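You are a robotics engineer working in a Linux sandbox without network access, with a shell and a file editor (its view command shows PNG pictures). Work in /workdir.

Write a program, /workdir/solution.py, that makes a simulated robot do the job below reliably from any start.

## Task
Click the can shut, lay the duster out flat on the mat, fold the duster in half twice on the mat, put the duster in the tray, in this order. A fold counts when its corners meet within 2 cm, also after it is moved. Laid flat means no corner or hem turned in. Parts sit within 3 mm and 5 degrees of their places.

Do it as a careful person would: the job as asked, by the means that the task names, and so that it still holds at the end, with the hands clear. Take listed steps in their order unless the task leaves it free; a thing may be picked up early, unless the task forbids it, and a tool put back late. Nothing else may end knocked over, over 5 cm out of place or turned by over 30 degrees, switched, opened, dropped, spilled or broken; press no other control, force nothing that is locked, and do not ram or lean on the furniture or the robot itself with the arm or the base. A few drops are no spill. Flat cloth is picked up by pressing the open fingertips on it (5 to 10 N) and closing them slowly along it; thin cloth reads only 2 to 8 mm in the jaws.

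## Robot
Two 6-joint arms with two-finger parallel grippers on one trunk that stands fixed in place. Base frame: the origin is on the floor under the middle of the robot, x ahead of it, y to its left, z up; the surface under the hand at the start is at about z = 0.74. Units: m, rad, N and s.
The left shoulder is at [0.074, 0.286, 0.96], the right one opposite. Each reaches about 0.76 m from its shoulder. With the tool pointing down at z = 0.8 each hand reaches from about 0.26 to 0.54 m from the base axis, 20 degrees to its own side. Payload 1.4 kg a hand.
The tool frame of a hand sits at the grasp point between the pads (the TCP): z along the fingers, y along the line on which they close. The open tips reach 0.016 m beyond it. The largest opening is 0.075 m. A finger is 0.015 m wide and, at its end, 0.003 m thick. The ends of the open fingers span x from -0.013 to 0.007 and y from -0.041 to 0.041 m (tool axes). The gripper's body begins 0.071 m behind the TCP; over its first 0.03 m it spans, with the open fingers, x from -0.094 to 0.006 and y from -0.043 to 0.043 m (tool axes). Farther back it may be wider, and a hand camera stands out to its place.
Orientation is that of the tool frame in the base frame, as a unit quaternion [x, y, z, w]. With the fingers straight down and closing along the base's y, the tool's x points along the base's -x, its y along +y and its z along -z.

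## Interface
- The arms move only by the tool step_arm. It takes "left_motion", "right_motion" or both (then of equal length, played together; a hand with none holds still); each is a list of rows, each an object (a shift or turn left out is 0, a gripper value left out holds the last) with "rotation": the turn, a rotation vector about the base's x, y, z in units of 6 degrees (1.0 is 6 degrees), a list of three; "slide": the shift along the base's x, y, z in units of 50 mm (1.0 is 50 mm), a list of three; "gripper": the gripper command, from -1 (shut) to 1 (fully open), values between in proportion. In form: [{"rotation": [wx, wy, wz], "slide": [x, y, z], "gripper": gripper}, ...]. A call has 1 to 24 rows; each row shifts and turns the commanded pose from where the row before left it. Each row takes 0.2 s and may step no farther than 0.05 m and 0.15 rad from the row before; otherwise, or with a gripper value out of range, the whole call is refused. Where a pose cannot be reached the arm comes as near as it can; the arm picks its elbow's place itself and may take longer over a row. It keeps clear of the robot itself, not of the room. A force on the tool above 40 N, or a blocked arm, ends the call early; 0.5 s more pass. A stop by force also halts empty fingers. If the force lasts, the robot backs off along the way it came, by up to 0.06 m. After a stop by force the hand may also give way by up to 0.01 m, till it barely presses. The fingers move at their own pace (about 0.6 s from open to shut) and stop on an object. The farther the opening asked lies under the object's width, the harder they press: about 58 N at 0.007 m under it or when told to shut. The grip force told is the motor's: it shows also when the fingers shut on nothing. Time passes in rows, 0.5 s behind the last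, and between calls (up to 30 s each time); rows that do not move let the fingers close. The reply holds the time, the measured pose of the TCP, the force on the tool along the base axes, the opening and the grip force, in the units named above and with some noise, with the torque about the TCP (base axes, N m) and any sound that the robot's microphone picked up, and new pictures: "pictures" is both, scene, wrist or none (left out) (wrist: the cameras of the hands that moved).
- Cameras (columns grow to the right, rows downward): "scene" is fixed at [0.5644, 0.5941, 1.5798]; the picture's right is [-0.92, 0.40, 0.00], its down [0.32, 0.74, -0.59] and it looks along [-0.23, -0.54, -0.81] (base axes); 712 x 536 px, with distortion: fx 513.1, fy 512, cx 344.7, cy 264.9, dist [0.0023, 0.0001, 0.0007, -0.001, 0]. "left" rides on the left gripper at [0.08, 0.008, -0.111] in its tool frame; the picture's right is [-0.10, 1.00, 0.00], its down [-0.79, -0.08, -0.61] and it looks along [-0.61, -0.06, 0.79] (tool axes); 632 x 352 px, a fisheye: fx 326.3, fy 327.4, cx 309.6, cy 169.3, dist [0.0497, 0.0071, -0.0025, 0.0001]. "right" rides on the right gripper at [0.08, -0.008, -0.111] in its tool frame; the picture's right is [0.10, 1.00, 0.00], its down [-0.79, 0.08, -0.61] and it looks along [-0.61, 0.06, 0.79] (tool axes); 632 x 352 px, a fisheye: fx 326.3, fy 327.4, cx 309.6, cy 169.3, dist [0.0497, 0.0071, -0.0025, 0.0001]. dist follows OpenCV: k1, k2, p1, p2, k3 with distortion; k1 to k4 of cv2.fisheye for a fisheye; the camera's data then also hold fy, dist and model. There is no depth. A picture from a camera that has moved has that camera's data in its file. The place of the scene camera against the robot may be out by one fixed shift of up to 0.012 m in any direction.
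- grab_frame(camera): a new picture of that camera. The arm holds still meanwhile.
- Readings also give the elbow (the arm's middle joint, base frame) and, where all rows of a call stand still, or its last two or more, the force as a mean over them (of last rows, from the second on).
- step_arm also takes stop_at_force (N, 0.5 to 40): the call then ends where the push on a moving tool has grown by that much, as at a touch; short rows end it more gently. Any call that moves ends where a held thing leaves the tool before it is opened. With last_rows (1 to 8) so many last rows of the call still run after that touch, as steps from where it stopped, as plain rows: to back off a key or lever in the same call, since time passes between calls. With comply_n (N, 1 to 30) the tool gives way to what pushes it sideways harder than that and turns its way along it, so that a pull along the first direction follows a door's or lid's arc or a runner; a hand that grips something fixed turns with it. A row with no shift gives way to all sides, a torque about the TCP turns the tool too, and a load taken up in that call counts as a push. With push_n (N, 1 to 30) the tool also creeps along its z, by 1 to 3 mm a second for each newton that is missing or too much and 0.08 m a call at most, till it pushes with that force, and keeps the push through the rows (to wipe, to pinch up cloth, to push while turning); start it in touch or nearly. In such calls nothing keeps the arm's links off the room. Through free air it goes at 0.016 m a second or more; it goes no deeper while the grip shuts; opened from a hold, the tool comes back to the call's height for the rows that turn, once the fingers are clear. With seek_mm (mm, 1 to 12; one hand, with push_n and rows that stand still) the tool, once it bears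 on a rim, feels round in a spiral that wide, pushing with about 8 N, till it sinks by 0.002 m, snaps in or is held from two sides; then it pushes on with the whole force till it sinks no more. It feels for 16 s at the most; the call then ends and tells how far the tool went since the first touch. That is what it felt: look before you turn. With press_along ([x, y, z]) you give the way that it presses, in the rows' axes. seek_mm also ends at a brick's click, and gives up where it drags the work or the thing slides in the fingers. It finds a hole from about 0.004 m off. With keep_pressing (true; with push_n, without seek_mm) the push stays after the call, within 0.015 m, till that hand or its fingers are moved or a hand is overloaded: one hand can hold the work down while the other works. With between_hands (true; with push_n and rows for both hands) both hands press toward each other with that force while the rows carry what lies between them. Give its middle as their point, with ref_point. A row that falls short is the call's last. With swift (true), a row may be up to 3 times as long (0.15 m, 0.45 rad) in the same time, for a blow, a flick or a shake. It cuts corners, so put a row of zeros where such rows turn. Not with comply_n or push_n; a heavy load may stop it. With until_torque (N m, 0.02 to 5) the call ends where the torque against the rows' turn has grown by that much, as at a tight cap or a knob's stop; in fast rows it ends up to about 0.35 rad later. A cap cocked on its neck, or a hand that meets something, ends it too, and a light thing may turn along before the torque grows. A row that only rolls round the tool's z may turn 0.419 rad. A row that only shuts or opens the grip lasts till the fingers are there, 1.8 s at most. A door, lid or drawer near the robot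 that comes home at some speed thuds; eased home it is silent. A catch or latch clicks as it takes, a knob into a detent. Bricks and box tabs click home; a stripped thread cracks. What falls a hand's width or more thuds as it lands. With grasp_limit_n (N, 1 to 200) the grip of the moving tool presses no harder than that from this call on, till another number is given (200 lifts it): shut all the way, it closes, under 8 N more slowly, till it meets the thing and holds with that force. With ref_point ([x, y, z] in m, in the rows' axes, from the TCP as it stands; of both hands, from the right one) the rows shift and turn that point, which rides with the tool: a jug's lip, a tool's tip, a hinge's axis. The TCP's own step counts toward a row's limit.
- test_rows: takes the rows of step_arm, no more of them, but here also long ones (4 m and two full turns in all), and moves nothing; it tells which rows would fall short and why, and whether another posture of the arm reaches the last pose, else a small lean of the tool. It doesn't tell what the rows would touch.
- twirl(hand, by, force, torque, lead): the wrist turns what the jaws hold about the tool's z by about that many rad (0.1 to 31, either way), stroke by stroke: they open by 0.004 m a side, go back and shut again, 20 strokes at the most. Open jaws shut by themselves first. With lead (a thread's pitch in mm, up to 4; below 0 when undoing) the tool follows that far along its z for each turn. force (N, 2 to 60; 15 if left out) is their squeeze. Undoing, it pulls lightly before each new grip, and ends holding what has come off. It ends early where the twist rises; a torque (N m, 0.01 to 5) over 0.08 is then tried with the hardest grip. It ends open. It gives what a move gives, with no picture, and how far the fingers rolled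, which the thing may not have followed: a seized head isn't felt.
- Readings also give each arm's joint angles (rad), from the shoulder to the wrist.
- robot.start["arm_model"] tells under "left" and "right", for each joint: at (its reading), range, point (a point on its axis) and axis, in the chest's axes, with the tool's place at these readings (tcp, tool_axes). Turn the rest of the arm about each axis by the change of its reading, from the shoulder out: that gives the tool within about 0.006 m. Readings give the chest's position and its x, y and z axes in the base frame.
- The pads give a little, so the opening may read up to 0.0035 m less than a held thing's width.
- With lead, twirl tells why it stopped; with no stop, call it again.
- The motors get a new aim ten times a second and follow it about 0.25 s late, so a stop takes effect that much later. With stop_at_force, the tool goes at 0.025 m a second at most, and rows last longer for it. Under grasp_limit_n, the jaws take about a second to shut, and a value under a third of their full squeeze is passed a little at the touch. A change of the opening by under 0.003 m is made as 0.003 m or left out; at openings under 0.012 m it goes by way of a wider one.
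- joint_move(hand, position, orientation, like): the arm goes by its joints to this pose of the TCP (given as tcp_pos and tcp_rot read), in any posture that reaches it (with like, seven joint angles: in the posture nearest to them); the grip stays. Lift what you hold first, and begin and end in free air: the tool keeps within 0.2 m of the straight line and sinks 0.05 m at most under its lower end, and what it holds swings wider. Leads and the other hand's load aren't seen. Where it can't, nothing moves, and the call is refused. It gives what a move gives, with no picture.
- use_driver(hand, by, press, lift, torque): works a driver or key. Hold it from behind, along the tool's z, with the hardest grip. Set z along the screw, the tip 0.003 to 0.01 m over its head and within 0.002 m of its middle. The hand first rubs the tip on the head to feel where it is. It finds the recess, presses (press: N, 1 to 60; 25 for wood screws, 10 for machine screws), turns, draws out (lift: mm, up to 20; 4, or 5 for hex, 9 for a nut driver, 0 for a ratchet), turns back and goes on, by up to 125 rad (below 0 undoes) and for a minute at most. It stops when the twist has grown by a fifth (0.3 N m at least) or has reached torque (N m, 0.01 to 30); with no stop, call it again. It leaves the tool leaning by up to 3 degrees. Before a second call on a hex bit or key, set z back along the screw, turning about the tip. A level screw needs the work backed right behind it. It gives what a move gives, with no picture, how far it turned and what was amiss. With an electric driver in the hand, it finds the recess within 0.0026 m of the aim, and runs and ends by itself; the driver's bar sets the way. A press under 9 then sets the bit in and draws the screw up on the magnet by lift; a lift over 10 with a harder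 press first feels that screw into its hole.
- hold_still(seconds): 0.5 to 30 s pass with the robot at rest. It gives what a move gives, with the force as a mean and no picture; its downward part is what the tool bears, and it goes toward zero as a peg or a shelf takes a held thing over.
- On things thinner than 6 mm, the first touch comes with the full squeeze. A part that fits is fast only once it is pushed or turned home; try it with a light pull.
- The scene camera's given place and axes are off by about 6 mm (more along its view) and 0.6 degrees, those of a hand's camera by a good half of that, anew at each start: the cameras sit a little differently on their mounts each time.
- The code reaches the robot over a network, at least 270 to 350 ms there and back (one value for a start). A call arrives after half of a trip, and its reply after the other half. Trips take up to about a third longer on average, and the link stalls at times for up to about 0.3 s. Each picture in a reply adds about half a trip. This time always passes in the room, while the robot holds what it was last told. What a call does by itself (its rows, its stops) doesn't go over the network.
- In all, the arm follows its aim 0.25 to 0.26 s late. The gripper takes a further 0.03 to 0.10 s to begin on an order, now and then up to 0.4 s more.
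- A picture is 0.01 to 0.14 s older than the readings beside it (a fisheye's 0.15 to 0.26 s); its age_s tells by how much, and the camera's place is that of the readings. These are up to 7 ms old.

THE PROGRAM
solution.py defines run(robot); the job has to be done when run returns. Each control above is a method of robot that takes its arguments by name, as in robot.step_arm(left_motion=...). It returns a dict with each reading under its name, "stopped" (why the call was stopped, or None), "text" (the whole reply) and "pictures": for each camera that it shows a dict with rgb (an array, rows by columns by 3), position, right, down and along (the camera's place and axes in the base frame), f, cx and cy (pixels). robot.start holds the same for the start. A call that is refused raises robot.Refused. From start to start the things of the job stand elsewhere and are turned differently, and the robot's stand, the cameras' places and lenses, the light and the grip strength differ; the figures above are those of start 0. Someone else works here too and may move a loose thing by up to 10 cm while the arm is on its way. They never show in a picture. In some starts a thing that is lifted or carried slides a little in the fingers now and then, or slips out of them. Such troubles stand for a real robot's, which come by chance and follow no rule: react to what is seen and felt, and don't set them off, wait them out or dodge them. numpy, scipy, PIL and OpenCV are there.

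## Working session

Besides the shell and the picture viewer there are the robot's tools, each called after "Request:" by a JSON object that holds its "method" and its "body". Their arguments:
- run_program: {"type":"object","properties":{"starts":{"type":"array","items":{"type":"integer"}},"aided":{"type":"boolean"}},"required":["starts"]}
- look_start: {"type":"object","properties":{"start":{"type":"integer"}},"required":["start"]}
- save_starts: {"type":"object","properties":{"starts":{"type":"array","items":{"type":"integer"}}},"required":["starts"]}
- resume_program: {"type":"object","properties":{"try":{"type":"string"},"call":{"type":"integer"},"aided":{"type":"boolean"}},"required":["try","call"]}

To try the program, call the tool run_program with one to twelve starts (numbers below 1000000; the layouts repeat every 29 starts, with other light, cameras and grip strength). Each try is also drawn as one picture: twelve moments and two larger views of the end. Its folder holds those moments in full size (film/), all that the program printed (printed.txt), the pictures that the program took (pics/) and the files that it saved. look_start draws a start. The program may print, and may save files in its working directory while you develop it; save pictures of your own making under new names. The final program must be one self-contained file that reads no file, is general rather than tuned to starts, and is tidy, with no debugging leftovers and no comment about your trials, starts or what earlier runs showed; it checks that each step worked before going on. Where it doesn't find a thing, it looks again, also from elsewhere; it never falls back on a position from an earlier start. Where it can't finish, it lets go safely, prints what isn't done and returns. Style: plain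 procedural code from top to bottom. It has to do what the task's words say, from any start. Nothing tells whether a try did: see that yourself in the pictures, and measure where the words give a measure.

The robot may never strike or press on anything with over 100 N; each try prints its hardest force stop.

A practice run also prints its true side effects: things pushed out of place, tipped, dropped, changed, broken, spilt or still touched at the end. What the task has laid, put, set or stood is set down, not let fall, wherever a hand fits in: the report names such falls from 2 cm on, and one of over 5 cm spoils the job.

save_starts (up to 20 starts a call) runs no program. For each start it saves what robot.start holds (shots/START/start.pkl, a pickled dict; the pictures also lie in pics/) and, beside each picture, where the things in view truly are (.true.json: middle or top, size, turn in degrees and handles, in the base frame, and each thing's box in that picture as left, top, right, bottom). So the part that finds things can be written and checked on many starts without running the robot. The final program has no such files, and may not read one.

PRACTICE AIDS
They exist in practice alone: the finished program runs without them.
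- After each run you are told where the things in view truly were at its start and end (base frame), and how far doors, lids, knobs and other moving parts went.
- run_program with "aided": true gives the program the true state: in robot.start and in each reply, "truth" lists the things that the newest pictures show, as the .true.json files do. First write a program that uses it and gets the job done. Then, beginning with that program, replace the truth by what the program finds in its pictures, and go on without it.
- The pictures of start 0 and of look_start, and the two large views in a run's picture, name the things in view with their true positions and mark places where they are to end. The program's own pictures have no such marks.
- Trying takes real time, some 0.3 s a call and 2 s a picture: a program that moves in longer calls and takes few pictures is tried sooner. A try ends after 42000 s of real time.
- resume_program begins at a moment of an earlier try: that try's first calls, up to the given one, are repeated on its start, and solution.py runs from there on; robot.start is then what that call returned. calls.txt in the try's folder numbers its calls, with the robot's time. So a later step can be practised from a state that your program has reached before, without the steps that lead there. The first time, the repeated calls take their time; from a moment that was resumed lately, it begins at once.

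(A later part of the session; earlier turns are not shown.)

```bash
cd /workdir/dev && cat core.py
```

```text
import cv2
import numpy as np
from scipy.optimize import least_squares
from scipy.spatial.transform import Rotation

HANDS = ("left", "right")
SIDE = {"left": 1.0, "right": -1.0}
OTHER = {"left": "right", "right": "left"}
UP = np.array([0.0, 0.0, 1.0])
TABLE = 0.74
OPEN = 0.075
DOWN_TOOL = np.diag([-1.0, 1.0, -1.0])
TIP = np.array([0.003, 0.0, 0.016])
ERROR_TERMS = 24

S = {}


# ---------------------------------------------------------------- geometry

def unit(v):
    v = np.asarray(v, float)
    return v / (np.linalg.norm(v) + 1e-12)


def length(v):
    return float(np.linalg.norm(v))


def rot(v):
    return cv2.Rodrigues(np.asarray(v, float))[0]


def rotvec(R):
    return Rotation.from_matrix(R).as_rotvec()


def heading(v):
    return float(np.degrees(np.arctan2(v[1], v[0])))


def direction(degrees):
    return np.array([np.cos(np.radians(degrees)), np.sin(np.radians(degrees))])


def wrap(degrees, period=360.0):
    return (degrees + period / 2) % period - period / 2


def above(xy, level):
    return np.array([xy[0], xy[1], TABLE + level])


# ---------------------------------------------------------------- arm model

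def tool(yaw, pitch=0.0):
    """Fingers down, turned by yaw and leaning forward by pitch (degrees)."""
    return rot([0, 0, np.radians(yaw)]) @ rot([0, -np.radians(pitch), 0]) @ DOWN_TOOL


def shoulder(hand):
    return np.array([0.06, 0.3 * SIDE[hand], 0.96])


def arm_chain(hand, p, R):
    """Joint points and axes for a TCP pose, and how far it is from the arm's limits."""
    upper, fore = 0.264, 0.2523
    wrist = p - 0.044 * R[:, 0] - 0.1663 * R[:, 2]
    w = wrist - shoulder(hand)
    Z = rot([0, 0, np.arctan2(w[1], w[0])])
    M = Z.T @ R @ DOWN_TOOL
    pitch, side, roll = np.arctan2(M[0, 2], M[2, 2]), -np.arcsin(np.clip(M[1, 2], -1, 1)), np.arctan2(M[1, 0], M[1, 1])
    x, z = np.hypot(w[0], w[1]) - 0.02 + 0.074 * np.sin(pitch), w[2] + 0.074 * np.cos(pitch)
    span = np.hypot(x, z)
    bend = np.arccos(np.clip((span ** 2 - upper ** 2 - fore ** 2) / (2 * upper * fore), -1, 1))
    lift = np.arctan2(x, z) - np.arctan2(fore * np.sin(bend), upper + fore * np.cos(bend))
    elbow = bend + 0.2402
    room = min((upper + fore - span) * 8, 3.054 - elbow, 1.536 - abs(pitch + np.pi - lift - elbow),
               1.536 - abs(side), 2.059 - abs(roll), lift + 1.2)
    P = Z @ rot([0, pitch, 0])
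    top = shoulder(hand) + 0.02 * Z[:, 0]
    points = [shoulder(hand), top, top + upper * Z @ [np.sin(lift), 0, np.cos(lift)], wrist + 0.074 * P[:, 2], wrist, wrist]
    return np.array(points), np.array([UP, Z[:, 1], Z[:, 1], Z[:, 1], P[:, 0], R[:, 2]]), room


def error_basis(hand, p, R):
    """Turn and shift of the tool for each kind of error: joint zeros, mounts, sag and link lengths."""
    points, axes, _ = arm_chain(hand, p, R)
    joint = np.c_[axes, np.cross(axes, p - points)]
    sag = np.sum(axes * np.cross(p - 0.04 * R[:, 0] - 0.13 * R[:, 2] - points, -UP), axis=1)
    eye, none = np.eye(3), np.zeros((3, 3))
    links = np.diff(points[1:5], axis=0)
    return np.vstack([0.03 * joint,
                      0.012 * np.c_[eye, np.cross(eye, p - points[0])][:2], 0.007 * np.c_[none, eye],
                      0.008 * np.c_[R.T, none], 0.005 * np.c_[none, R.T],
                      0.1 * (joint * sag[:, None])[1:5],
                      0.003 * np.c_[none, links / np.linalg.norm(links, axis=1, keepdims=True)]]).T


def read_pose(hand, reply=None):
    reply = reply or S["reply"]
    return np.array(reply[hand + "_tcp_pos"], float), Rotation.from_quat(reply[hand + "_tcp_rot"]).as_matrix()


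def to_true(hand, p, R):
    """Where the fingertips truly are when the arm reads this pose."""
    e = error_basis(hand, p, R) @ S["error"][hand]
    R = rot(e[:3]) @ R
    return p + e[3:] + R @ (TIP + S["tip"][hand]), R


def to_read(hand, tip, R):
    p, Q = tip - R @ TIP, R
    for _ in range(3):
        e = error_basis(hand, p, Q) @ S["error"][hand]
        p, Q = tip - e[3:] - R @ (TIP + S["tip"][hand]), rot(-e[:3]) @ R
    return p, Q


def pose(hand):
    return to_true(hand, *read_pose(hand))


def aim(hand):
    return to_true(hand, *S["aim"][hand])


def hand_points(tip, R, width):
    """Points on the fingers, the gripper's body and, last, the camera."""
    fingers = [(x, side * (width / 2 + 0.003 + 0.27 * s), -s) for s in (0, 0.015, 0.03, 0.05, 0.07) for side in (-1, 1)
               for x in (0.004, -0.006 - 0.45 * s, -0.016 - 0.9 * s)]
    body = [(x, y, -s) for x in (0.005, -0.045, -0.097) for y in (-0.05, 0, 0.05) for s in (0.087, 0.13, 0.18)]
    return tip + np.array(fingers + body + [(0.04, 0, -0.135), (0.08, 0, -0.121)]) @ R.T


def clearance(points, posts):
    """The least distance from points to upright posts given by their tops."""
    d = points[:, None] - posts[None]
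    d[..., 2] = np.maximum(d[..., 2], 0)
    return float(np.sqrt((d ** 2).sum(2).min())) if len(posts) else 1.0


def margin(hand, tip, R):
    """How easily a pose is reached: below 0 not at all, from 0.2 on freely. The robot's own beam and post count."""
    p, Q = to_read(hand, np.asarray(tip, float), R)
    points = hand_points(p + Q @ TIP, Q, OPEN)
    beam = np.maximum(points[:, 0] - 0.172, points[:, 2] - 0.86).min()
    post = length((points[-1] - shoulder(hand))[:2]) - 0.095
    return min(arm_chain(hand, p, Q)[2], 16 * beam, 16 * post)


def easiest(hand, tip, turns):
    """The first of these turns that the arm reaches with ease, or else the best."""
    tip, best = np.asarray(tip, float), None
    for R in turns:
        room = min(margin(hand, tip, R), 0.2)
        if best is None or room > best[0]:
            best = room, R
        if room >= 0.2:
            break
    return tip, best[1]


def posed(hand, tip, yaw, lean=0.0, most=35.0):
    """A pose at this point with both fingertips level, leaning as nearly as it can by lean."""
    return easiest(hand, tip, (tool(yaw, pitch) for pitch in sorted(np.arange(-20, most + 0.1, 2.5), key=lambda pitch: abs(pitch - lean))))


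def reaching(hand, tip, R):
    """A pose at this point, turned like R but leaning away from the shoulder as far as the arm needs."""
    outward = heading(tip - shoulder(hand))
    return easiest(hand, tip, (tool(outward, tilt) @ tool(outward).T @ R for tilt in np.arange(0, 70, 2.5)))


# ---------------------------------------------------------------- motion

def line(hand, start, goal, step=0.03, rows=None):
    """Poses along a straight way; the wrist rolls the way round that it can."""
    (p0, R0), (p1, R1) = start, goal
    y0, y1 = (heading(p - shoulder(hand)) + wrap(heading(R[:, 1]) - 90 - heading(p - shoulder(hand))) for p, R in (start, goal))
    L0, L1 = tool(y0).T @ R0, tool(y1).T @ R1
    lean = rotvec(L1 @ L0.T)
    rows = rows or max(1, int(np.ceil(max(length(p1 - p0) / step, np.hypot(length(lean), np.radians(y1 - y0)) / 0.13))))
    return [(p0 + (p1 - p0) * t, tool(y0 + (y1 - y0) * t) @ rot(lean * t) @ L0) for t in np.arange(1, rows + 1) / rows]


def play(paths, widths=None, **options):
    """Send true fingertip poses, one a row (None holds still), with the openings wanted in each row."""
    widths = widths or {}
    count = max(len(path) for path in paths.values())
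    for first in range(0, count, 24):
        motions, last = {}, min(count, first + 24)
        for hand, path in paths.items():
            rows = motions[hand + "_motion"] = []
            for k in range(first, last):
                p0, R0 = S["aim"][hand]
                p, R = to_read(hand, *path[k]) if k < len(path) and path[k] is not None else (p0, R0)
                slide, turn = p - p0, rotvec(R @ R0.T)
                slide, turn = slide * min(1, 0.0495 / (length(slide) + 1e-9)), turn * min(1, 0.148 / (length(turn) + 1e-9))
                rows.append({"slide": (slide / 0.05).tolist(), "rotation": (turn / np.radians(6)).tolist()})
                if hand in widths:
                    width = np.atleast_1d(widths[hand])
                    rows[-1]["gripper"] = float(np.clip(2 * width[min(k, len(width) - 1)] / OPEN - 1, -1, 1))
                S["aim"][hand] = p0 + slide, rot(turn) @ R0
        extra = {k: v for k, v in options.items() if k != "pictures" or last == count}
        S["reply"] = S["robot"].step_arm(**motions, **extra)
        S["heard"] += str(S["reply"].get("heard") or "")
        short = [hand for hand in paths if S["reply"]["stopped"] or hand + " hand out of reach" in S["reply"]["text"]]
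        for hand in short:
            S["aim"][hand] = read_pose(hand)
        if short:
            return False
        if "push_n" in options:
            for hand in paths:
                S["aim"][hand][0][2] = read_pose(hand)[0][2] - options["push_n"] / 800
    return True


def move(goals, step=0.04, widths=None, rest=0, **options):
    """Straight lines to the goals, all hands arriving together."""
    starts = {hand: aim(hand) for hand in goals}
    rows = max(len(line(hand, starts[hand], goals[hand], step)) for hand in goals)
    return play({hand: line(hand, starts[hand], goals[hand], rows=rows) + [None] * rest for hand in goals}, widths, **options)


def shift(hands, offset, step=0.03, **options):
    return move({hand: (aim(hand)[0] + offset, aim(hand)[1]) for hand in hands}, step, **options)


def grip(hands, widths, **options):
    return play({hand: [None] * len(widths) for hand in hands}, {hand: widths for hand in hands}, **options)


def opening(hand):
    return S["reply"][hand + "_opening"]


def height(hand):
    return pose(hand)[0][2] - TABLE


def settle(places, tolerance=0.002, tries=3, loose=0.008):
    """Make up for the joints' friction till the fingertips read at these places."""
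    for _ in range(tries):
        off = {hand: places[hand] - pose(hand)[0] for hand in places}
        if not tolerance < max(map(length, off.values())) < 0.03:
            break
        move({hand: (aim(hand)[0] + off[hand], aim(hand)[1]) for hand in places}, rest=1)
    return max(length(places[hand] - pose(hand)[0]) for hand in places) < loose


def lower(goals, **options):
    """Come down the last few centimetres onto the goals, straight from above."""
    move({hand: (p + 0.02 * UP, R) for hand, (p, R) in goals.items()}, 0.015, rest=1, **options)
    if not settle({hand: p + 0.018 * UP for hand, (p, R) in goals.items()}, 0.003, 2, loose=0.015):
        return False
    return shift(goals, -0.016 * UP, 0.006, rest=1) and settle({hand: p for hand, (p, R) in goals.items()})


def travel(goals, level=0.12, widths=None, **options):
    """Go to the goals over the top of everything on the table."""
    paths = {}
    for hand, (p, R) in goals.items():
        here = aim(hand)
        rise = (above(here[0], level), here[1]) if here[0][2] < TABLE + level - 0.01 else here
        over = (above(p, level), R) if p[2] < TABLE + level - 0.01 else (p, R)
        paths[hand] = line(hand, here, rise, 0.035) + line(hand, rise, over, 0.045) + line(hand, over, (p, R), 0.025) + [None] * 2
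    arrived = play(paths, widths, **options)
    for hand, goal in goals.items():
        if length(pose(hand)[0] - aim(hand)[0]) > 0.012 and margin(hand, *goal) > 0.05:
            S["aim"][hand] = read_pose(hand)[0], S["aim"][hand][1]
    return arrived


def shut(hands, rows=3, **options):
    """Close the fingers; true if each hand then holds something."""
    grip(hands, list(np.linspace(max(map(opening, hands)), 0, rows + 1)[1:]), **options)
    for _ in range(3):
        if S["reply"]["stopped"]:
            grip(hands, [0], **options)
    return holding(hands)


def holding(hands):
    return all(opening(hand) > 0.0003 for hand in hands)


# ---------------------------------------------------------------- cameras

def lens(cam):
    return np.array([cam["f"], cam.get("fy", cam["f"])]), np.array([cam["cx"], cam["cy"]]), np.array(cam.get("dist", [0.0] * 5), float)


def rays(cam, pixels):
    """Unit rays through pixels, in the camera's own axes."""
    f, centre, dist = lens(cam)
    m = (np.asarray(pixels, float).reshape(-1, 2) - centre) / f
    if cam.get("model") == "fisheye":
        bent = angle = np.linalg.norm(m, axis=1) + 1e-9
        for _ in range(6):
            angle = bent / np.polyval(np.r_[dist[3::-1], 1], angle ** 2)
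        return np.c_[m * (np.sin(angle) / bent)[:, None], np.cos(angle)]
    d = np.c_[cv2.undistortPoints(m[:, None], np.eye(3), dist)[:, 0], np.ones(len(m))] if len(m) else np.zeros((0, 3))
    return d / np.linalg.norm(d, axis=1, keepdims=True)


def pixels_of(cam, d):
    """Pixels of directions given in the camera's own axes."""
    f, centre, dist = lens(cam)
    if cam.get("model") == "fisheye":
        r = np.hypot(d[:, 0], d[:, 1]) + 1e-12
        angle = np.minimum(np.arctan2(r, d[:, 2]), 1.6)
        return d[:, :2] * (angle * np.polyval(np.r_[dist[3::-1], 1], angle ** 2) / r)[:, None] * f + centre
    x, y = np.clip(d[:, :2] / np.maximum(d[:, 2:], 1e-3), -2, 2).T
    r2 = x * x + y * y
    k = 1 + dist[0] * r2 + dist[1] * r2 ** 2 + dist[4] * r2 ** 3
    return np.c_[x * k + 2 * dist[2] * x * y + dist[3] * (r2 + 2 * x * x),
                 y * k + 2 * dist[3] * x * y + dist[2] * (r2 + 2 * y * y)] * f + centre


def camera_pose(view, e=None):
    """The camera's true place and axes."""
    if e is None:
        e = view["basis"] @ S["error"][view["name"]]
    E = rot(e[:3])
    return view["pivot"] + e[3:] + E @ (view["position"] - view["pivot"]), E @ view["axes"]


def project(view, points):
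    place, axes = camera_pose(view)
    return pixels_of(view, (np.asarray(points, float).reshape(-1, 3) - place) @ axes)


def on_plane(view, pixels, level=0.0):
    """Where pixels lie on a level plane at this height over the table."""
    place, axes = camera_pose(view)
    d = rays(view, pixels) @ axes.T
    return place[:2] + d[:, :2] * ((TABLE + level - place[2]) / np.minimum(d[:, 2], -0.02))[:, None]


def sample(image, pixels):
    q = np.asarray(pixels, np.float32)
    flat = q.reshape(len(q), -1, 2)
    return cv2.remap(image, flat, None, cv2.INTER_LINEAR, borderMode=cv2.BORDER_REPLICATE).reshape(q.shape[:-1] + image.shape[2:])


def make_view(name, reply, picture):
    """A picture with what is needed to place it, in white-balanced log colours."""
    view = dict(picture, name=name, position=np.array(picture["position"], float))
    u, _, vt = np.linalg.svd(np.array([picture["right"], picture["down"], picture["along"]], float).T)
    view["axes"] = u @ vt
    if name == "scene":
        view["pivot"], view["basis"] = view["position"], np.diag([0.01] * 3 + [0.01] * 3)
    else:
        view["pivot"], view["tool"] = read_pose(name, reply)
        view["basis"], view["opening"] = error_basis(name, view["pivot"], view["tool"]), reply[name + "_opening"]
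    x = cv2.GaussianBlur(picture["rgb"].astype(np.float32), (0, 0), 0.8) + 4
    top = x.max(2)
    pale = (x.min(2) > 0.75 * top) & (top > np.percentile(top, 60)) & (top < 250)
    if name not in S["white"] and pale.sum() > 2000:
        S["white"][name] = np.median(x[pale], axis=0)
    white = S["white"].get(name, np.ones(3, np.float32))
    view["log"] = np.log(x * (white.mean() / white)).astype(np.float32)
    return view


def colour(log, name):
    r, g, b = log.transpose(2, 0, 1)
    if name == "green":
        return (g - r > 0.3) & (g - b > 0.08)
    if name == "greenish":
        return (g - r > 0.08) & (g - b > 0.06)
    if name == "blue":
        return (b - r > 0.55) & (b - g > 0.35)
    return (r - b > 0.33) & (r - g > 0.03) & (r - g < 0.6) & (g - b > 0.17)


def overhead(view, centre, half, level, cell):
    """The picture spread on a level plane: the places of the cells, their colours and which of them it covers."""
    steps = np.arange(-half, half, cell)
    grid = np.stack(np.meshgrid(steps, steps, indexing="ij"), -1) + centre[:2]
    pixels = project(view, np.c_[grid.reshape(-1, 2), np.full(len(steps) ** 2, TABLE + level)]).reshape(grid.shape)
    return grid, sample(view["log"], pixels), np.all((pixels > 1) & (pixels < np.array(view["log"].shape[1::-1]) - 2), axis=-1)


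def blobs(mask, smallest):
    """The connected parts of a mask, largest first."""
    count, labels, stats, _ = cv2.connectedComponentsWithStats(mask.astype(np.uint8))
    return [labels == i for i in np.argsort(-stats[1:, 4]) + 1 if stats[i, 4] >= smallest]


def tidy(mask, size=3):
    return cv2.morphologyEx(mask.astype(np.uint8), cv2.MORPH_OPEN, np.ones((size, size), np.uint8)) > 0


def outline(mask):
    """Border pixels of a mask, and the outward direction at each."""
    contours, _ = cv2.findContours(mask.astype(np.uint8), cv2.RETR_LIST, cv2.CHAIN_APPROX_NONE)
    if not contours:
        return np.zeros((0, 2)), np.zeros((0, 2))
    p = np.vstack(contours)[:, 0]
    soft = cv2.GaussianBlur(mask.astype(np.float32), (0, 0), 2.5)
    n = -np.c_[cv2.Sobel(soft, -1, 1, 0)[p[:, 1], p[:, 0]], cv2.Sobel(soft, -1, 0, 1)[p[:, 1], p[:, 0]]]
    inside = (p.min(1) > 5) & (p[:, 0] < mask.shape[1] - 6) & (p[:, 1] < mask.shape[0] - 6)
    return p[inside].astype(float), (n / (np.linalg.norm(n, axis=1, keepdims=True) + 1e-9))[inside]


def table_border(view, mask):
    """Exact pixels of a dark mask's border where the pale table lies behind it."""
    p, n = outline(mask)
    if not len(p):
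        return p
    t = np.arange(-3, 5.1, 0.5)
    r, g, b = sample(view["log"], p[:, None] + n[:, None] * t[:, None]).transpose(2, 0, 1)
    good = (np.abs(r - g)[:, -1] < 0.1) & (np.abs(b - g)[:, -1] < 0.12) & (r[:, -1] - r[:, 0] > 0.7)
    v = np.exp(r)
    share = np.clip((v[:, -1:] - v) / (v[:, -1:] - v[:, :1] + 1e-6), 0, 1)
    return (p + n * (t[0] - 0.25 + 0.5 * share.sum(1))[:, None])[good]


# ---------------------------------------------------------------- calibration on the mat's edges

def mat_corners(mat=None):
    x, y, turn, a, b = S["mat"] if mat is None else mat
    return np.array([[a, b], [-a, b], [-a, -b], [a, -b]]) @ rot([0, 0, turn])[:2, :2].T + [x, y]


def mat_pixels(view):
    parts = blobs(tidy(colour(view["log"], "green"), 5), 600)
    if not parts:
        return np.zeros((0, 2))
    return table_border(view, np.any([m for m in parts if m.sum() > 0.2 * parts[0].sum()], axis=0))


def edge_misfit(view, x, sides=None):
    """Pixel distances from the seen mat edge to the model; x is the camera's error, then the mat."""
    place, axes = camera_pose(view, x[:6])
    d = view["edge"] @ axes.T
    a = np.c_[mat_corners(x[6:]), np.full(4, TABLE)] - place
    b = np.roll(a, -1, axis=0)
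    n = np.cross(a, b)
    n /= np.linalg.norm(n, axis=1, keepdims=True)
    off = d @ n.T
    if sides is None:
        a, b = (v / np.linalg.norm(v, axis=1, keepdims=True) for v in (a, b))
        beyond = np.maximum(0, np.maximum(-d @ np.cross(n, a).T, -d @ np.cross(b, n).T))
        sides = np.argmin(np.hypot(off, beyond), axis=1)
    return off[np.arange(len(d)), sides] * view["f"], sides


def calibrate(scales=(3.0, 1.5)):
    """Fit the mat, the scene camera and both arms' errors to all mat edges seen so far."""
    spans = {"scene": slice(5, 11), "left": slice(11, 11 + ERROR_TERMS), "right": slice(11 + ERROR_TERMS, None)}
    for scale in scales:
        x = np.r_[S["mat"], S["error"]["scene"], S["error"]["left"], S["error"]["right"]]
        prior = np.r_[np.full(5, 1 / 0.03 ** 2), np.ones(len(x) - 5)]
        H, g = np.diag(prior), prior * (x - np.r_[S["mat_seen"], np.zeros(len(x) - 5)])
        for view in S["edges"]:
            local = np.r_[view["basis"] @ S["error"][view["name"]], S["mat"]]
            r, sides = edge_misfit(view, local)
            J = np.array([edge_misfit(view, local + 1e-5 * e, sides)[0] - r for e in np.eye(11)]).T / 1e-5
            A = np.zeros((len(r), len(x)))
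            A[:, :5], A[:, spans[view["name"]]] = J[:, 6:], J[:, :6] @ view["basis"]
            w = (2.0 if view["name"] == "scene" else 0.25) / (1 + (r / scale) ** 2)
            H, g = H + A.T @ (A * w[:, None]), g + A.T @ (w * r)
        x -= np.linalg.solve(H, g)
        S["mat"] = x[:5]
        S["error"] = {name: x[span] for name, span in spans.items()}


def remember_edges(view):
    edge = mat_pixels(view)
    if len(edge) >= 40:
        edge = edge[np.linspace(0, len(edge) - 1, 200 if view["name"] == "scene" else 48).astype(int)]
        S["edges"].append(dict({k: view[k] for k in ("name", "position", "axes", "pivot", "basis", "f")}, edge=rays(view, edge)))


def views(learn=True):
    """The pictures of the last reply; the mat's edges in them refine the calibration."""
    found = {name: make_view(name, S["reply"], picture) for name, picture in S["reply"].get("pictures", {}).items()}
    if learn:
        for name in HANDS:
            if name in found:
                remember_edges(found[name])
        calibrate()
    return found


def look(name="scene"):
    return make_view(name, S["reply"], S["robot"].grab_frame(camera=name)["pictures"][name])


def find_fingertips(hand, shots):
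    """How far the fingertips lie from where the hand's camera expects them."""
    view = shots[0]
    bright = np.max([2.5 * np.exp(v["log"].max(2)) - 1.5 * np.exp(v["log"].min(2)) for v in shots], axis=0)

    def expected(offset):
        tips = view["pivot"] + (offset + [[0.0065, -0.0388, 0.0135], [0.0065, 0.0388, 0.0135]]) @ view["tool"].T
        return pixels_of(view, (tips - view["position"]) @ view["axes"])

    seen = []
    for u, v in np.round(expected(np.zeros(3))).astype(int):
        patch = cv2.resize(bright[v - 30:v + 45, u - 30:u + 30], None, fx=4, fy=4, interpolation=cv2.INTER_LINEAR)
        dark = blobs(patch < 0.6 * np.percentile(patch, 5) + 0.4 * np.percentile(patch, 50), 1000)
        if not dark or dark[0][0].any():
            return np.zeros(3)
        rows, columns = np.nonzero(dark[0])
        seen.append([u - 30.4 + columns[rows < rows.min() + 8].mean() / 4, v - 30.4 + rows.min() / 4])
    fit = least_squares(lambda d: np.r_[(expected(d) - seen).ravel(), d / 0.008], np.zeros(3))
    return fit.x if length(fit.x) < 0.015 else np.zeros(3)


def begin(robot):
    S.clear()
    S.update(robot=robot, reply=robot.start, edges=[], white={}, heard="", tip={hand: np.zeros(3) for hand in HANDS},
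             error={"scene": np.zeros(6), "left": np.zeros(ERROR_TERMS), "right": np.zeros(ERROR_TERMS)})
    S["aim"] = {hand: read_pose(hand) for hand in HANDS}


def find_mat(view):
    if len(mat_pixels(view)) < 200:
        return False
    points = on_plane(view, outline(blobs(tidy(colour(view["log"], "green"), 7), 1)[0])[0])
    centre, size, turn = cv2.minAreaRect(points.astype(np.float32))
    if abs(wrap(turn, 180)) > 45:
        size = size[::-1]
    S["mat"] = S["mat_seen"] = np.r_[centre, np.radians(wrap(turn, 90)), np.array(size) / 2]
    remember_edges(view)
    calibrate((30, 10, 3))
    return True


def parked(hand):
    return np.array([0.22, 0.41 * SIDE[hand], 0.97]), tool(20 * SIDE[hand])


def park(hands=HANDS):
    travel({hand: parked(hand) for hand in hands}, widths={hand: OPEN for hand in hands})


def survey():
    """Find the mat, then view it with both hands to learn where the arms truly are."""
    park()
    if not find_mat(look()):
        return False
    x, y = S["mat"][:2]
    shots = {hand: [] for hand in HANDS}
    plan = [((-0.20, 0.20, 0.22), 35, 0), ((-0.02, 0.20, 0.13), 75, 10), ((-0.17, 0.13, 0.11), 5, 15), ((-0.10, 0.17, 0.20), 45, 25)]
    for (dx, dy, level), yaw, pitch in plan:
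        move({hand: posed(hand, above((max(x + dx, 0.23), y + dy * SIDE[hand]), level), -yaw * SIDE[hand], pitch) for hand in HANDS},
             0.048, rest=2, pictures="wrist")
        for hand, view in views(False).items():
            shots[hand].append(view)
            remember_edges(view)
    calibrate((40, 20, 10, 5, 3, 1.5, 1.5))
    for hand in HANDS:
        S["tip"][hand] = find_fingertips(hand, shots[hand])
    return True
```

Request:
{"method": "resume_program", "body": {"try": "038_start5", "call": 114, "aided": true}}

```text
start 5: the program ran to its end; ended at 335 s after 52 calls; force stops 0; side effects: none; picture: runs/047_start5/film.png
truly, at the start (base frame, m): wax can middle [0.385, -0.018, 0.759], turned 49.0 degrees; wax can lid middle [0.328, -0.136, 0.746], turned 102.0 degrees; duster middle [0.566, -0.032, 0.761], its own corners [[0.52, 0.029, 0.741], [0.477, -0.042, 0.762], [0.624, -0.02, 0.742], [0.635, 0.037, 0.754]], 22% lying open; mat top [0.46, 0.205, 0.74], turned -90.0 degrees; tray top [0.529, 0.399, 0.744], turned -69.0 degrees; crayon middle [0.371, -0.261, 0.748], turned -20.0 degrees; tray middle [0.529, 0.399, 0.755], turned -69.0 degrees
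truly, at the end (base frame, m): wax can middle [0.463, 0.006, 0.759], turned 54.0 degrees; wax can lid middle [0.328, -0.136, 0.746], turned 102.0 degrees; duster middle [0.413, 0.139, 0.749], its own corners [[0.369, 0.225, 0.741], [0.357, 0.199, 0.744], [0.351, 0.197, 0.751], [0.343, 0.208, 0.741]], 25% lying open; mat top [0.46, 0.205, 0.74], turned -90.0 degrees; tray top [0.503, 0.522, 0.744], turned -90.0 degrees; crayon middle [0.371, -0.261, 0.748], turned -20.0 degrees; blue shorts middle [0.475, -0.525, 0.766], its own corners (two of the hem, then the upper outer ends) [[0.503, -0.448, 0.741], [0.511, -0.625, 0.741], [0.47, -0.514, 0.761], [0.5, -0.505, 0.768]], the middle of its top edge [0.515, -0.454, 0.765], 21% lying open; tray middle [0.503, 0.522, 0.755], turned -90.0 degrees
 pinch left yaw -15 lean -0 z -0.0 o 2.4
A open 0.49 top 0.768 [[520, 314, 8], [282, 160, 16], [279, 160, 21], [525, 311, 1]] [28, 1, 29, 1, 29, 29]
[0.313 0.063] 61.04547440371901 0.10686562354175648
 pinch right yaw -254 lean 25 z 3.5 o 3.2
B open 0.45 top 0.768 [[512, 310, 8], [272, 162, 15], [270, 163, 21], [516, 309, 1]] [28, 1, 29, 1, 28, 29]
hang open 0.09 top 1.069 [[300, 248, 79], [263, 187, 306], [259, 190, 310], [287, 218, 57]] [24, 1, 26, 4, 24, 25]
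left left [(array([0.376, 0.219]), 93, 2), (array([0.349, 0.2  ]), 91, 2)]
left right [(array([0.36 , 0.079]), 77, 5)]
back open 0.24 top 0.793 [[374, 219, 1], [394, 186, 37], [391, 189, 42], [350, 199, 1]] [5, 1, 6, 3, 5, 6]
over open 0.22 top 0.774 [[368, 222, 1], [353, 191, 17], [351, 194, 22], [343, 203, 1]] [4, 1, 2, 3, 4, 2]
left over open 0.25 top 0.768 [[370, 224, 1], [358, 192, 12], [355, 194, 18], [345, 207, 1]] [4, 1, 2, 3, 4, 2]
left off open 0.25 top 0.768 [[370, 224, 1], [358, 198, 4], [352, 196, 11], [344, 207, 1]] [3, 1, 2, 3, 3, 2]
done open 0.25 top 0.768 [[370, 224, 1], [358, 198, 4], [352, 196, 11], [344, 207, 1]] [3, 1, 2, 3, 3, 2]
```

```bash
cd /workdir/dev && cat things.py see.py cloth.py dbg.py
```

```text
# ---------------------------------------------------------------- finding things

CAN = {"colour": "yellow", "radius": 0.0255, "height": 0.038}
LID = {"colour": "greenish", "radius": 0.0285, "height": 0.012}
TRAY_SIDE, TRAY_HEIGHT = 0.225, 0.03


def ring_mean(image, inner, outer):
    steps = np.arange(-int(outer), int(outer) + 1)
    far = np.hypot(*np.meshgrid(steps, steps))
    kernel = ((far >= inner) & (far <= outer)).astype(np.float32)
    return cv2.filter2D(image.astype(np.float32), -1, kernel / kernel.sum())


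def find_disc(view, disc, centre, reach, level=None):
    """The middle of a round top within reach of a point, and how much of its rim shows (0 to 1)."""
    cell = 0.002 if reach > 0.2 else 0.001 if reach > 0.03 else 0.0005
    level, place = level or disc["height"], camera_pose(view)[0]
    grid, log, seen = overhead(view, centre, reach + disc["radius"] + 0.02, level, cell)
    log = cv2.GaussianBlur(log, (0, 0), 0.8)
    toward, drop = (place[:2] - centre[:2]) / cell, disc["height"] / (place[2] - TABLE - level + disc["height"])
    gx, gy = (cv2.Sobel(log, -1, *order) / (8000 * cell) for order in ((0, 1), (1, 0)))
    radius, score = disc["radius"] / cell, np.zeros(seen.shape, np.float32)
    for angle in range(0, 180, 6):
        c, s = direction(angle)
        edge = np.linalg.norm(c * gx + s * gy, axis=2) - np.linalg.norm(c * gy - s * gx, axis=2)
        edge = (np.clip(edge, 0, None) / (np.abs(edge) + 0.04) * seen).astype(np.float32)
        for spoke in (radius * direction(angle), -radius * direction(angle)):
            foot = reach < 0.03 and (toward - spoke) @ spoke > 0
            rims = [(spoke, 0.4), (spoke + drop * (toward - spoke), 0.6)] if foot else [(spoke, 1.0)]
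            for (x, y), weight in rims:
                score += weight / 60 * cv2.warpAffine(edge, np.float32([[1, 0, -y], [0, 1, -x]]), edge.shape)
    paint = colour(log, disc["colour"]) & seen
    score *= (ring_mean(paint, 0, 0.85 * radius) > 0.45) & (np.linalg.norm(grid - centre[:2], axis=2) < reach)
    if disc is CAN:
        score *= 1 - ring_mean(paint, 1.15 * radius, 1.35 * radius)
    best = np.unravel_index(score.argmax(), score.shape)
    near = np.clip(score - 0.85 * score[best], 0, None) * (np.linalg.norm(grid - grid[best], axis=2) < 0.005) + 1e-12
    return np.tensordot(near, grid, 2) / near.sum(), float(score[best])


def find_tray(view):
    """The tray's middle and turn, or None if the view does not show all of it."""
    cell, centre = 0.002, S["mat"][:2] + [0, 0.25]
    grid, foot, _ = overhead(view, centre, 0.36, 0.002, cell)
    _, rim, seen = overhead(view, centre, 0.36, TRAY_HEIGHT, cell)
    for part in blobs(tidy(colour(foot, "blue") & colour(rim, "blue") & seen), 0.01 / cell ** 2):
        middle, size, turn = cv2.minAreaRect(grid[part].astype(np.float32))
        if np.abs(np.array(size) - TRAY_SIDE).max() < 0.022:
            return np.array(middle), wrap(turn, 90)
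    return None


def ring(centre, radius, top):
    return np.array([above(centre + radius * direction(a), top) for a in range(0, 360, 15)])


def clutter(view, centre, reach):
    """Posts on the coloured things that lie round a point."""
    grid, log, seen = overhead(view, centre, reach, 0.005, 0.003)
    mask = tidy((np.ptp(log, axis=2) > 0.45) & (log.max(2) > 4) & ~colour(log, "green") & seen, 2)
    return np.c_[grid[mask], np.where(colour(log, "yellow")[mask], TABLE + 0.06, TABLE + 0.03)][::2]


def hand_view(hand):
    return views()[hand] if hand in S["reply"].get("pictures", {}) else look(hand)


def search(disc, hand):
    """Find a disc in the scene picture, or else by sweeping the hand's camera over the table."""
    centre = S["mat"][:2] + [0, -0.2]
    xy, score = find_disc(look(), disc, centre, 0.4)
    for spot in centre + [(-0.08, -0.05), (0.06, -0.05), (-0.08, -0.25), (0.0, 0.12)]:
        if score > 0.35:
            break
        travel({hand: posed(hand, above(spot, 0.24), 0)}, pictures="wrist")
        xy, score = find_disc(hand_view(hand), disc, spot, 0.22)
    return xy if score > 0.35 else None


def search_tray():
    """Find the tray in the scene picture, or else from high above with the left hand's camera."""
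    tray = find_tray(look())
    for dx, dy in ((0.0, 0.3), (-0.06, 0.25), (0.06, 0.35)):
        if tray is None:
            travel({"left": posed("left", above(S["mat"][:2] + [dx + 0.03, dy], 0.36), 0, 10)}, pictures="wrist")
            tray = find_tray(hand_view("left"))
    return tray


def tray_posts(middle, turn):
    along = np.linspace(-1, 1, 21)[:, None]
    return np.array([above(xy, TRAY_HEIGHT) for a in turn + np.arange(0, 360, 90)
                     for xy in middle + TRAY_SIDE / 2 * (direction(a) + along * direction(a + 90))])


# ---------------------------------------------------------------- seeing the duster

HEM = 0.29
STEP = 0.002


def covered(view):
    """The pixels that the robot itself fills."""
    log = view["log"]
    mask = tidy((np.ptp(log, axis=2) < 0.22) & (log.max(2) < 4.3), 5).astype(np.uint8)
    if view["name"] == "scene":
        return mask
    points = project(view, hand_points(*to_true(view["name"], view["pivot"], view["tool"]), view["opening"]))
    fingers = points[:30].reshape(5, 2, 3, 2)
    for part in (fingers[:, 0], fingers[:, 1], fingers[4]):
        cv2.fillConvexPoly(mask, cv2.convexHull(part.reshape(-1, 2).astype(np.int32)), 1)
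    return cv2.dilate(mask, np.ones((9, 9), np.uint8))


def duster_borders(view, centre, half, level=0.003):
    """The outlines of the duster's visible parts, largest first: points anticlockwise in even steps, and which are not hidden."""
    cell = 0.0015 if half > 0.2 else 0.001
    grid, log, seen = overhead(view, centre, half, level, cell)
    hidden = ~seen | (overhead(dict(view, log=covered(view)), centre, half, level, cell)[1] > 0)
    hidden[[0, -1]] = hidden[:, [0, -1]] = True
    hidden = cv2.dilate(hidden.astype(np.uint8), np.ones((5, 5), np.uint8)) > 0
    borders = []
    for part in blobs(tidy(colour(log, "yellow") & seen), 0.0005 / cell ** 2):
        columns, rows = max(cv2.findContours(part.astype(np.uint8), cv2.RETR_EXTERNAL, cv2.CHAIN_APPROX_NONE)[0], key=len)[:, 0].T
        points = sum(np.roll(grid[rows, columns], k, axis=0) for k in (-1, 0, 1)) / 3
        walked = np.r_[0, np.cumsum(np.linalg.norm(np.diff(points, axis=0), axis=1))]
        picks = np.searchsorted(walked, np.arange(0, walked[-1], STEP))
        if cv2.contourArea(points.astype(np.float32), True) < 0:
            picks = picks[::-1]
        borders.append((points[picks], ~hidden[rows, columns][picks]))
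    return borders


def duster_border(view, centre, half, level=0.003):
    return (duster_borders(view, centre, half, level) or [(np.zeros((0, 2)), np.zeros(0, bool))])[0]


def hem_from(border, sure, start, way):
    """The straight stretch of outline that leaves a point: a point on it, its direction and its length."""
    found = border[start], unit(border[(start + 10 * way) % len(border)] - border[start]), 0.0
    for reach in (0.025, 0.04, 0.06, 0.08, 0.12, 0.16, 0.2, 0.25):
        picks = (start + way * np.arange(4, int(reach / STEP))) % len(border)
        middle = border[picks].mean(0)
        along, across = np.linalg.svd(border[picks] - middle, full_matrices=False)[2]
        if not sure[picks].all() or np.abs((border[picks] - middle) @ across).max() > 0.002 + 0.025 * reach:
            break
        found = (middle, along * np.sign(along @ found[1]), reach) if reach < 0.1 else found[:2] + (reach,)
    return found


def corners_of(border, sure):
    """The outline's tips. Ways and hems are the directions and straight lengths to the right and left, seen from outside."""
    ahead, behind = np.roll(border, -10, axis=0) - border, np.roll(border, 10, axis=0) - border
    angles = np.degrees(np.arctan2(behind[:, 1], behind[:, 0]) - np.arctan2(ahead[:, 1], ahead[:, 0])) % 360
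    sharpest = np.min([np.roll(angles, k) for k in range(-7, 8)], axis=0) if len(border) else angles
    corners = []
    for i in np.nonzero((angles == sharpest) & (angles < 140) & sure)[0]:
        (a, right, hem_a), (b, left, hem_b) = hem_from(border, sure, i, 1), hem_from(border, sure, i, -1)
        angle, tip = (heading(left) - heading(right)) % 360, border[i]
        if 60 < angle < 120 and min(hem_a, hem_b) > 0:
            tip = a + right * np.linalg.solve(np.c_[right, -left], b - a)[0]
        blunt = np.linalg.norm(border - tip, axis=1).min()
        corners.append({"tip": tip, "point": border[i], "angle": angle, "inward": heading(right) + angle / 2, "ways": (right, left),
                        "hems": (hem_a, hem_b), "blunt": blunt, "clean": abs(angle - 90) < 15 and min(hem_a, hem_b) > 0.03 and blunt < 0.008})
    return corners


def corners_in(view, centre, half, level=0.003):
    return [corner for part in duster_borders(view, centre, half, level) for corner in corners_of(*part)]


# ---------------------------------------------------------------- handling the duster

PRESS = {"push_n": 7, "press_along": [0, 0, -1]}


def obstacles(hand):
    """Posts on the can, the tray and the other hand."""
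    other = OTHER[hand]
    return np.vstack([ring(S["can"], 0.03, 0.045), tray_posts(*S["tray"]), hand_points(*pose(other), opening(other))])


def facing(hand, xy, yaw, lean=0, width=0.04, flips=(0, 180)):
    """The cheapest way to stand on a point with the fingers facing about along yaw or against it: its cost, turn and flip."""
    p, posts, best = above(xy, 0.0), obstacles(hand), (np.inf, None, 0)
    for flip in flips:
        for off in (0, 15, -15, 30, -30, 45, -45):
            cost = abs(off) / 30 + flip / 180
            if cost < best[0]:
                R = posed(hand, p, yaw + flip + off, lean)[1]
                cost += (4 * (1 + R[2, 2]) + 30 * max(0, 0.2 - margin(hand, p, R))
                         + 200 * max(0, 0.015 - clearance(hand_points(p, R, width), posts)))
                best = min(best, (cost, R, flip), key=lambda choice: choice[0])
    return best


def hover(hand, xy, R, distance, width=0.04):
    """Look at a point from this far back along the fingers."""
    travel({hand: (above(xy, 0.0) - distance * R[:, 2] + 0.5 * max(0, distance - 0.06) * R[:, 0], R)}, 0.1, {hand: width}, pictures="wrist")
    return hand_view(hand)


def pinch(hand, xy, R, width=0.04):
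    """Press the open fingertips on flat cloth, close them slowly and lift a little."""
    if not lower({hand: (above(xy, 0.008), R)}, widths={hand: width}):
        return False
    grip([hand], [width] * 5, **PRESS)
    shut([hand], 6, **PRESS)
    z = height(hand)
    move({hand: (above(aim(hand)[0], 0.02), R)}, 0.012, rest=1)
    print(" pinch %s yaw %.0f lean %.0f z %.1f o %.1f" % (hand, heading(R[:, 1]) - 90, np.degrees(np.arcsin(-R[2, 0])), z * 1000, opening(hand) * 1000))
    return holding([hand])


def take_corner(hand, corner, flips=(0, 180)):
    """Pinch a corner that lies flat, after a close look at it."""
    for bite in (0.012, 0.017, 0.022):
        cost, R, S["flip"][hand] = facing(hand, corner["tip"], corner["inward"], flips=flips)
        near = [c for c in corners_in(hover(hand, corner["tip"], R, 0.07), corner["tip"], 0.1)
                if length(c["tip"] - corner["tip"]) < 0.035 and abs(wrap(c["inward"] - corner["inward"])) < 45]
        if not near or cost > 6:
            return False
        corner = min(near, key=lambda c: length(c["tip"] - corner["tip"]))
        if pinch(hand, corner["point"] + bite * direction(corner["inward"]), R):
            return True
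    return False


def take_tip(hand, middle, tip):
    """Creep up on a tip that stands out of the heap till the fingers catch its very end."""
    outward = unit(tip - middle)
    for distance in (0.14, 0.06):
        R = facing(hand, tip, heading(-outward), 20, flips=(0,))[1]
        border, sure = duster_border(hover(hand, tip, R, distance), tip, 0.12, 0.012)
        near = border[sure & (np.linalg.norm(border - tip, axis=1) < 0.3 * distance)]
        if not len(near):
            return False
        tip = near[np.argmax(near @ outward)]
    ahead = unit(-R[:2, 0])
    lower({hand: (above(tip - 0.014 * ahead, 0.004), R)})
    for k in range(9):
        if shut([hand]):
            print(" crept", k, opening(hand))
            return True
        grip([hand], [0.04])
        move({hand: (aim(hand)[0] + above(tip + (0.005 * k - 0.009) * ahead, 0.004) - pose(hand)[0], R)}, rest=1)
    return False


def trail(hand, twist):
    """Let the duster hang from one hand, then draw it onto the mat so that its lowest corner trails flat; gives that corner."""
    side, other = SIDE[hand], OTHER[hand]
    start = np.array([S["mat"][0] / 2 + 0.19, np.clip(S["mat"][1] - 0.13 * side, -0.05, 0.28)])
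    way, yaw = direction(100 * side), -side * (70 + twist)
    move({hand: posed(hand, above(aim(hand)[0], max(0.2, height(hand))), heading(aim(hand)[1][:, 1]) - 90, 20, 70)}, 0.03)
    move({hand: posed(hand, above((start + aim(hand)[0][:2]) / 2, 0.42), yaw, 30, 70)}, 0.03)
    move({hand: posed(hand, above(start, 0.43), yaw, 30, 70)}, 0.03, rest=4)
    report("hang")
    for along, level in ((0.0, 0.39), (0.1, 0.32), (0.31, 0.13)):
        move({hand: posed(hand, above(start + along * way, level), yaw, 20, 70)}, 0.025)
    if not holding([hand]):
        return None
    spot, held = start + 0.01 * way, pose(hand)[0][:2]
    tips = corners_in(hover(other, spot, posed(other, above(spot, 0.1), 80 * side)[1], 0.17, OPEN), spot, 0.19)
    return max(tips, key=lambda c: length(c["tip"] - held), default=None)


def hold_apart(x, y, span, level, yaw=40, step=0.025, **options):
    """Both hands side by side across the table, turned toward each other."""
    return move({hand: posed(hand, above((x, y + span / 2 * SIDE[hand]), level), (S["flip"][hand] / 2 - yaw) * SIDE[hand], 100 * level, 70)
                 for hand in HANDS}, step, **options)


def near_edge():
    return max(S["mat"][0] - S["mat"][3] + 0.02, 0.245)


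def find_neighbour(hand):
    """With a corner in one hand, bring the next corner out onto the mat and take it with the other hand."""
    other, k = OTHER[hand], HANDS.index(hand)
    for twist in (0, 30, -30, 0):
        tail = trail(hand, twist)
        print(" tail", tail and (tail["tip"], round(tail["angle"]), tail["hems"], round(length(tail["tip"] - pose(hand)[0][:2]), 3)))
        if tail is None or tail["clean"] and tail["hems"][k] > 0.05:
            break
        park([other])
    else:
        return False
    if tail is None:
        return False
    spot = tail["tip"] + 0.06 * tail["ways"][k]
    yaw = heading(pose(hand)[0][:2] - spot)
    R = facing(other, spot, yaw, flips=(0,))[1]
    travel({other: (above(spot, 0.04), R)}, 0.06, {other: 0.04})
    if not any(pinch(other, spot + bite * tail["ways"][1 - k], R) for bite in (0.01, 0.016)):
        return False
    S["flip"] = {"left": 0, "right": 0}
    x, y = near_edge(), S["mat"][1]
    hold_apart(x + 0.06, y, 0.26, 0.2, 60)
    hold_apart(x, y, 0.3, 0.27, 60, rest=2)
    report("hang2")
    for along, level in ((0.0, 0.24), (0.1, 0.17), (0.27, 0.05)):
        hold_apart(x + along, y, 0.3, level, 50)
    if not holding(HANDS):
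        return False
    grip([other], [0.02, 0.04, 0.04])
    spot, held = np.array([x + 0.07, y]), pose(hand)[0][:2]
    tips = [c for c in corners_in(hover(other, spot, posed(other, above(spot, 0.1), 30 * SIDE[hand])[1], 0.16, OPEN), spot, 0.19)
            if c["clean"] and 0.2 < length(c["tip"] - held) < 0.31]
    print(" next", [(c["tip"], c["hems"], round(length(c["tip"] - held), 3)) for c in tips]); report("wedge")
    return bool(tips) and take_corner(other, min(tips, key=lambda c: c["tip"][0]), (0,))


def lay_out():
    """Let the duster hang from two corners, then draw it flat onto the mat toward the robot."""
    x, y = near_edge(), S["mat"][1]
    middle = (aim("left")[0] + aim("right")[0]) / 2
    hold_apart(middle[0], middle[1], 0.22, 0.15)
    hold_apart(x + 0.15, y, 0.25, 0.34)
    hold_apart(x + 0.3, y, 0.26, 0.34, rest=3)
    report("hang3")
    for along, level in ((0.35, 0.29), (0.25, 0.21), (0.12, 0.1), (0.012, 0.012)):
        hold_apart(x + along, y, 0.26, level)
    return holding(HANDS)


def let_go(hands=HANDS):
    grip(hands, [0.01, 0.02, 0.03, 0.04, 0.04])
    shift(hands, 0.06 * UP, 0.02)
    park()
import time, pickle, os
np.set_printoptions(precision=3, suppress=True, linewidth=170)
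T0 = time.time()
def truth(name="duster"):
    for cam in ("scene", "right", "left"):
        r = [t for t in S["robot"].grab_frame(camera=cam)["truth"] if t["name"] == name]
        if r: return r[0]
    return {"centre": None}
def frame():
    m = np.array([t for t in S["robot"].start["truth"] if t["name"] == "mat"][0]["top"]) if "off" not in S else None
    if m is not None: S["off"] = m
    return lambda p: np.r_[S["mat"][:2], 0] + (np.array(p) - S["off"] * [1, 1, 0]) @ rot([0, 0, S["mat"][2]]).T
def cloth(tag=""):
    t = truth(); c = frame()(t["own_corners"])
    d = [round(float(np.linalg.norm(c[i] - c[j])), 3) for i, j in [(0, 1), (1, 2), (2, 3), (3, 0), (0, 2), (1, 3)]]
    print("%.0f" % S["reply"]["time"], tag, c.round(3).tolist(), t["lies_open"], t["top_z"], d)
    return c
def show(tag, hands=HANDS):
    r = S["reply"]
    print("%.0f %s" % (r["time"], tag), *["%s p%s aim%s f%s o%.4f" % (h[0], pose(h)[0], aim(h)[0], r[h + "_wrist_force"], r[h + "_opening"]) for h in hands], (r["stopped"] or "")[24:90])
def keep():
    pickle.dump({k: v for k, v in S.items() if k not in ("robot", "reply")}, open("state.pkl", "wb"))
def restore(robot, name):
    begin(robot); a = S["aim"]
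    S.update(pickle.load(open("/workdir/runs/%s/state.pkl" % name, "rb"))); S["aim"] = a
def both(x,yc,w,h,yaw=25,step=0.025,least=15,**o):
    move({hd: posed(hd,above((x,yc+w/2*SIDE[hd]),h),-yaw*SIDE[hd],least,65) for hd in HANDS},step,**o)
def note(tag):
    c = frame()(truth()["own_corners"]); 
    print("%.0f"%S["reply"]["time"], tag, (c*100).round(0).astype(int).tolist(), *["%s%s %.1f"%(h[0],(pose(h)[0]*100).round(0).astype(int).tolist(),opening(h)*1000) for h in HANDS if opening(h)<0.03])
    return c
def dists(c): return [round(length(c[i]-c[j])*100) for i,j in [(0,1),(1,2),(2,3),(3,0),(0,2),(1,3)]]
def startno(): return int(os.getcwd().split('start')[-1])
def true_corners(): return frame()(truth()['own_corners'])
def report(tag):
    t=truth(); c=frame()(t['own_corners']); print(tag,'open %.2f top %.3f'%(t['lies_open'],t['top_z']),dists(c)); return c,frame()(t['centre']),t['lies_open']
import sys
_play=play
def play(paths,widths=None,**o):
    ok=_play(paths,widths,**o); r=S['reply']; f=sys._getframe(1); names=[]
    while f and len(names)<3:
        if f.f_code.co_name not in ('move','shift','grip','<genexpr>'): names.append(f.f_code.co_name)
        f=f.f_back
    with open('log.txt','a') as out:
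        print('%.0f'%r['time'],'<'.join(names[:2]),*['%s %s d%s y%.0f p%.0f r%.1f f%s o%.1f'%(h[0],np.round((pose(h)[0]-TABLE*UP)*1000).astype(int),np.round((aim(h)[0]-pose(h)[0])*1000).astype(int),heading(pose(h)[1][:,1])-90,np.degrees(np.arcsin(-pose(h)[1][2,0])),np.degrees(np.arcsin(pose(h)[1][2,1])),np.round(r[h+'_wrist_force']).astype(int),opening(h)*1000) for h in paths],'STOP '+r['stopped'][:110] if r['stopped'] else '',r.get('heard') or '',*[l[:150] for l in r['text'].split('\n') if not l.startswith(('left_','right_','left joints','right joints','time','chest','stopped','heard')) and 'picture' not in l and l.strip()],file=out)
    return ok
def pairs(tag):
    t=truth(); c=frame()(t['own_corners']); print(tag,'open %.2f top %.3f'%(t['lies_open'],t['top_z']),((c-TABLE*UP)*1000).round().astype(int).tolist(),dists(c)); return c
```

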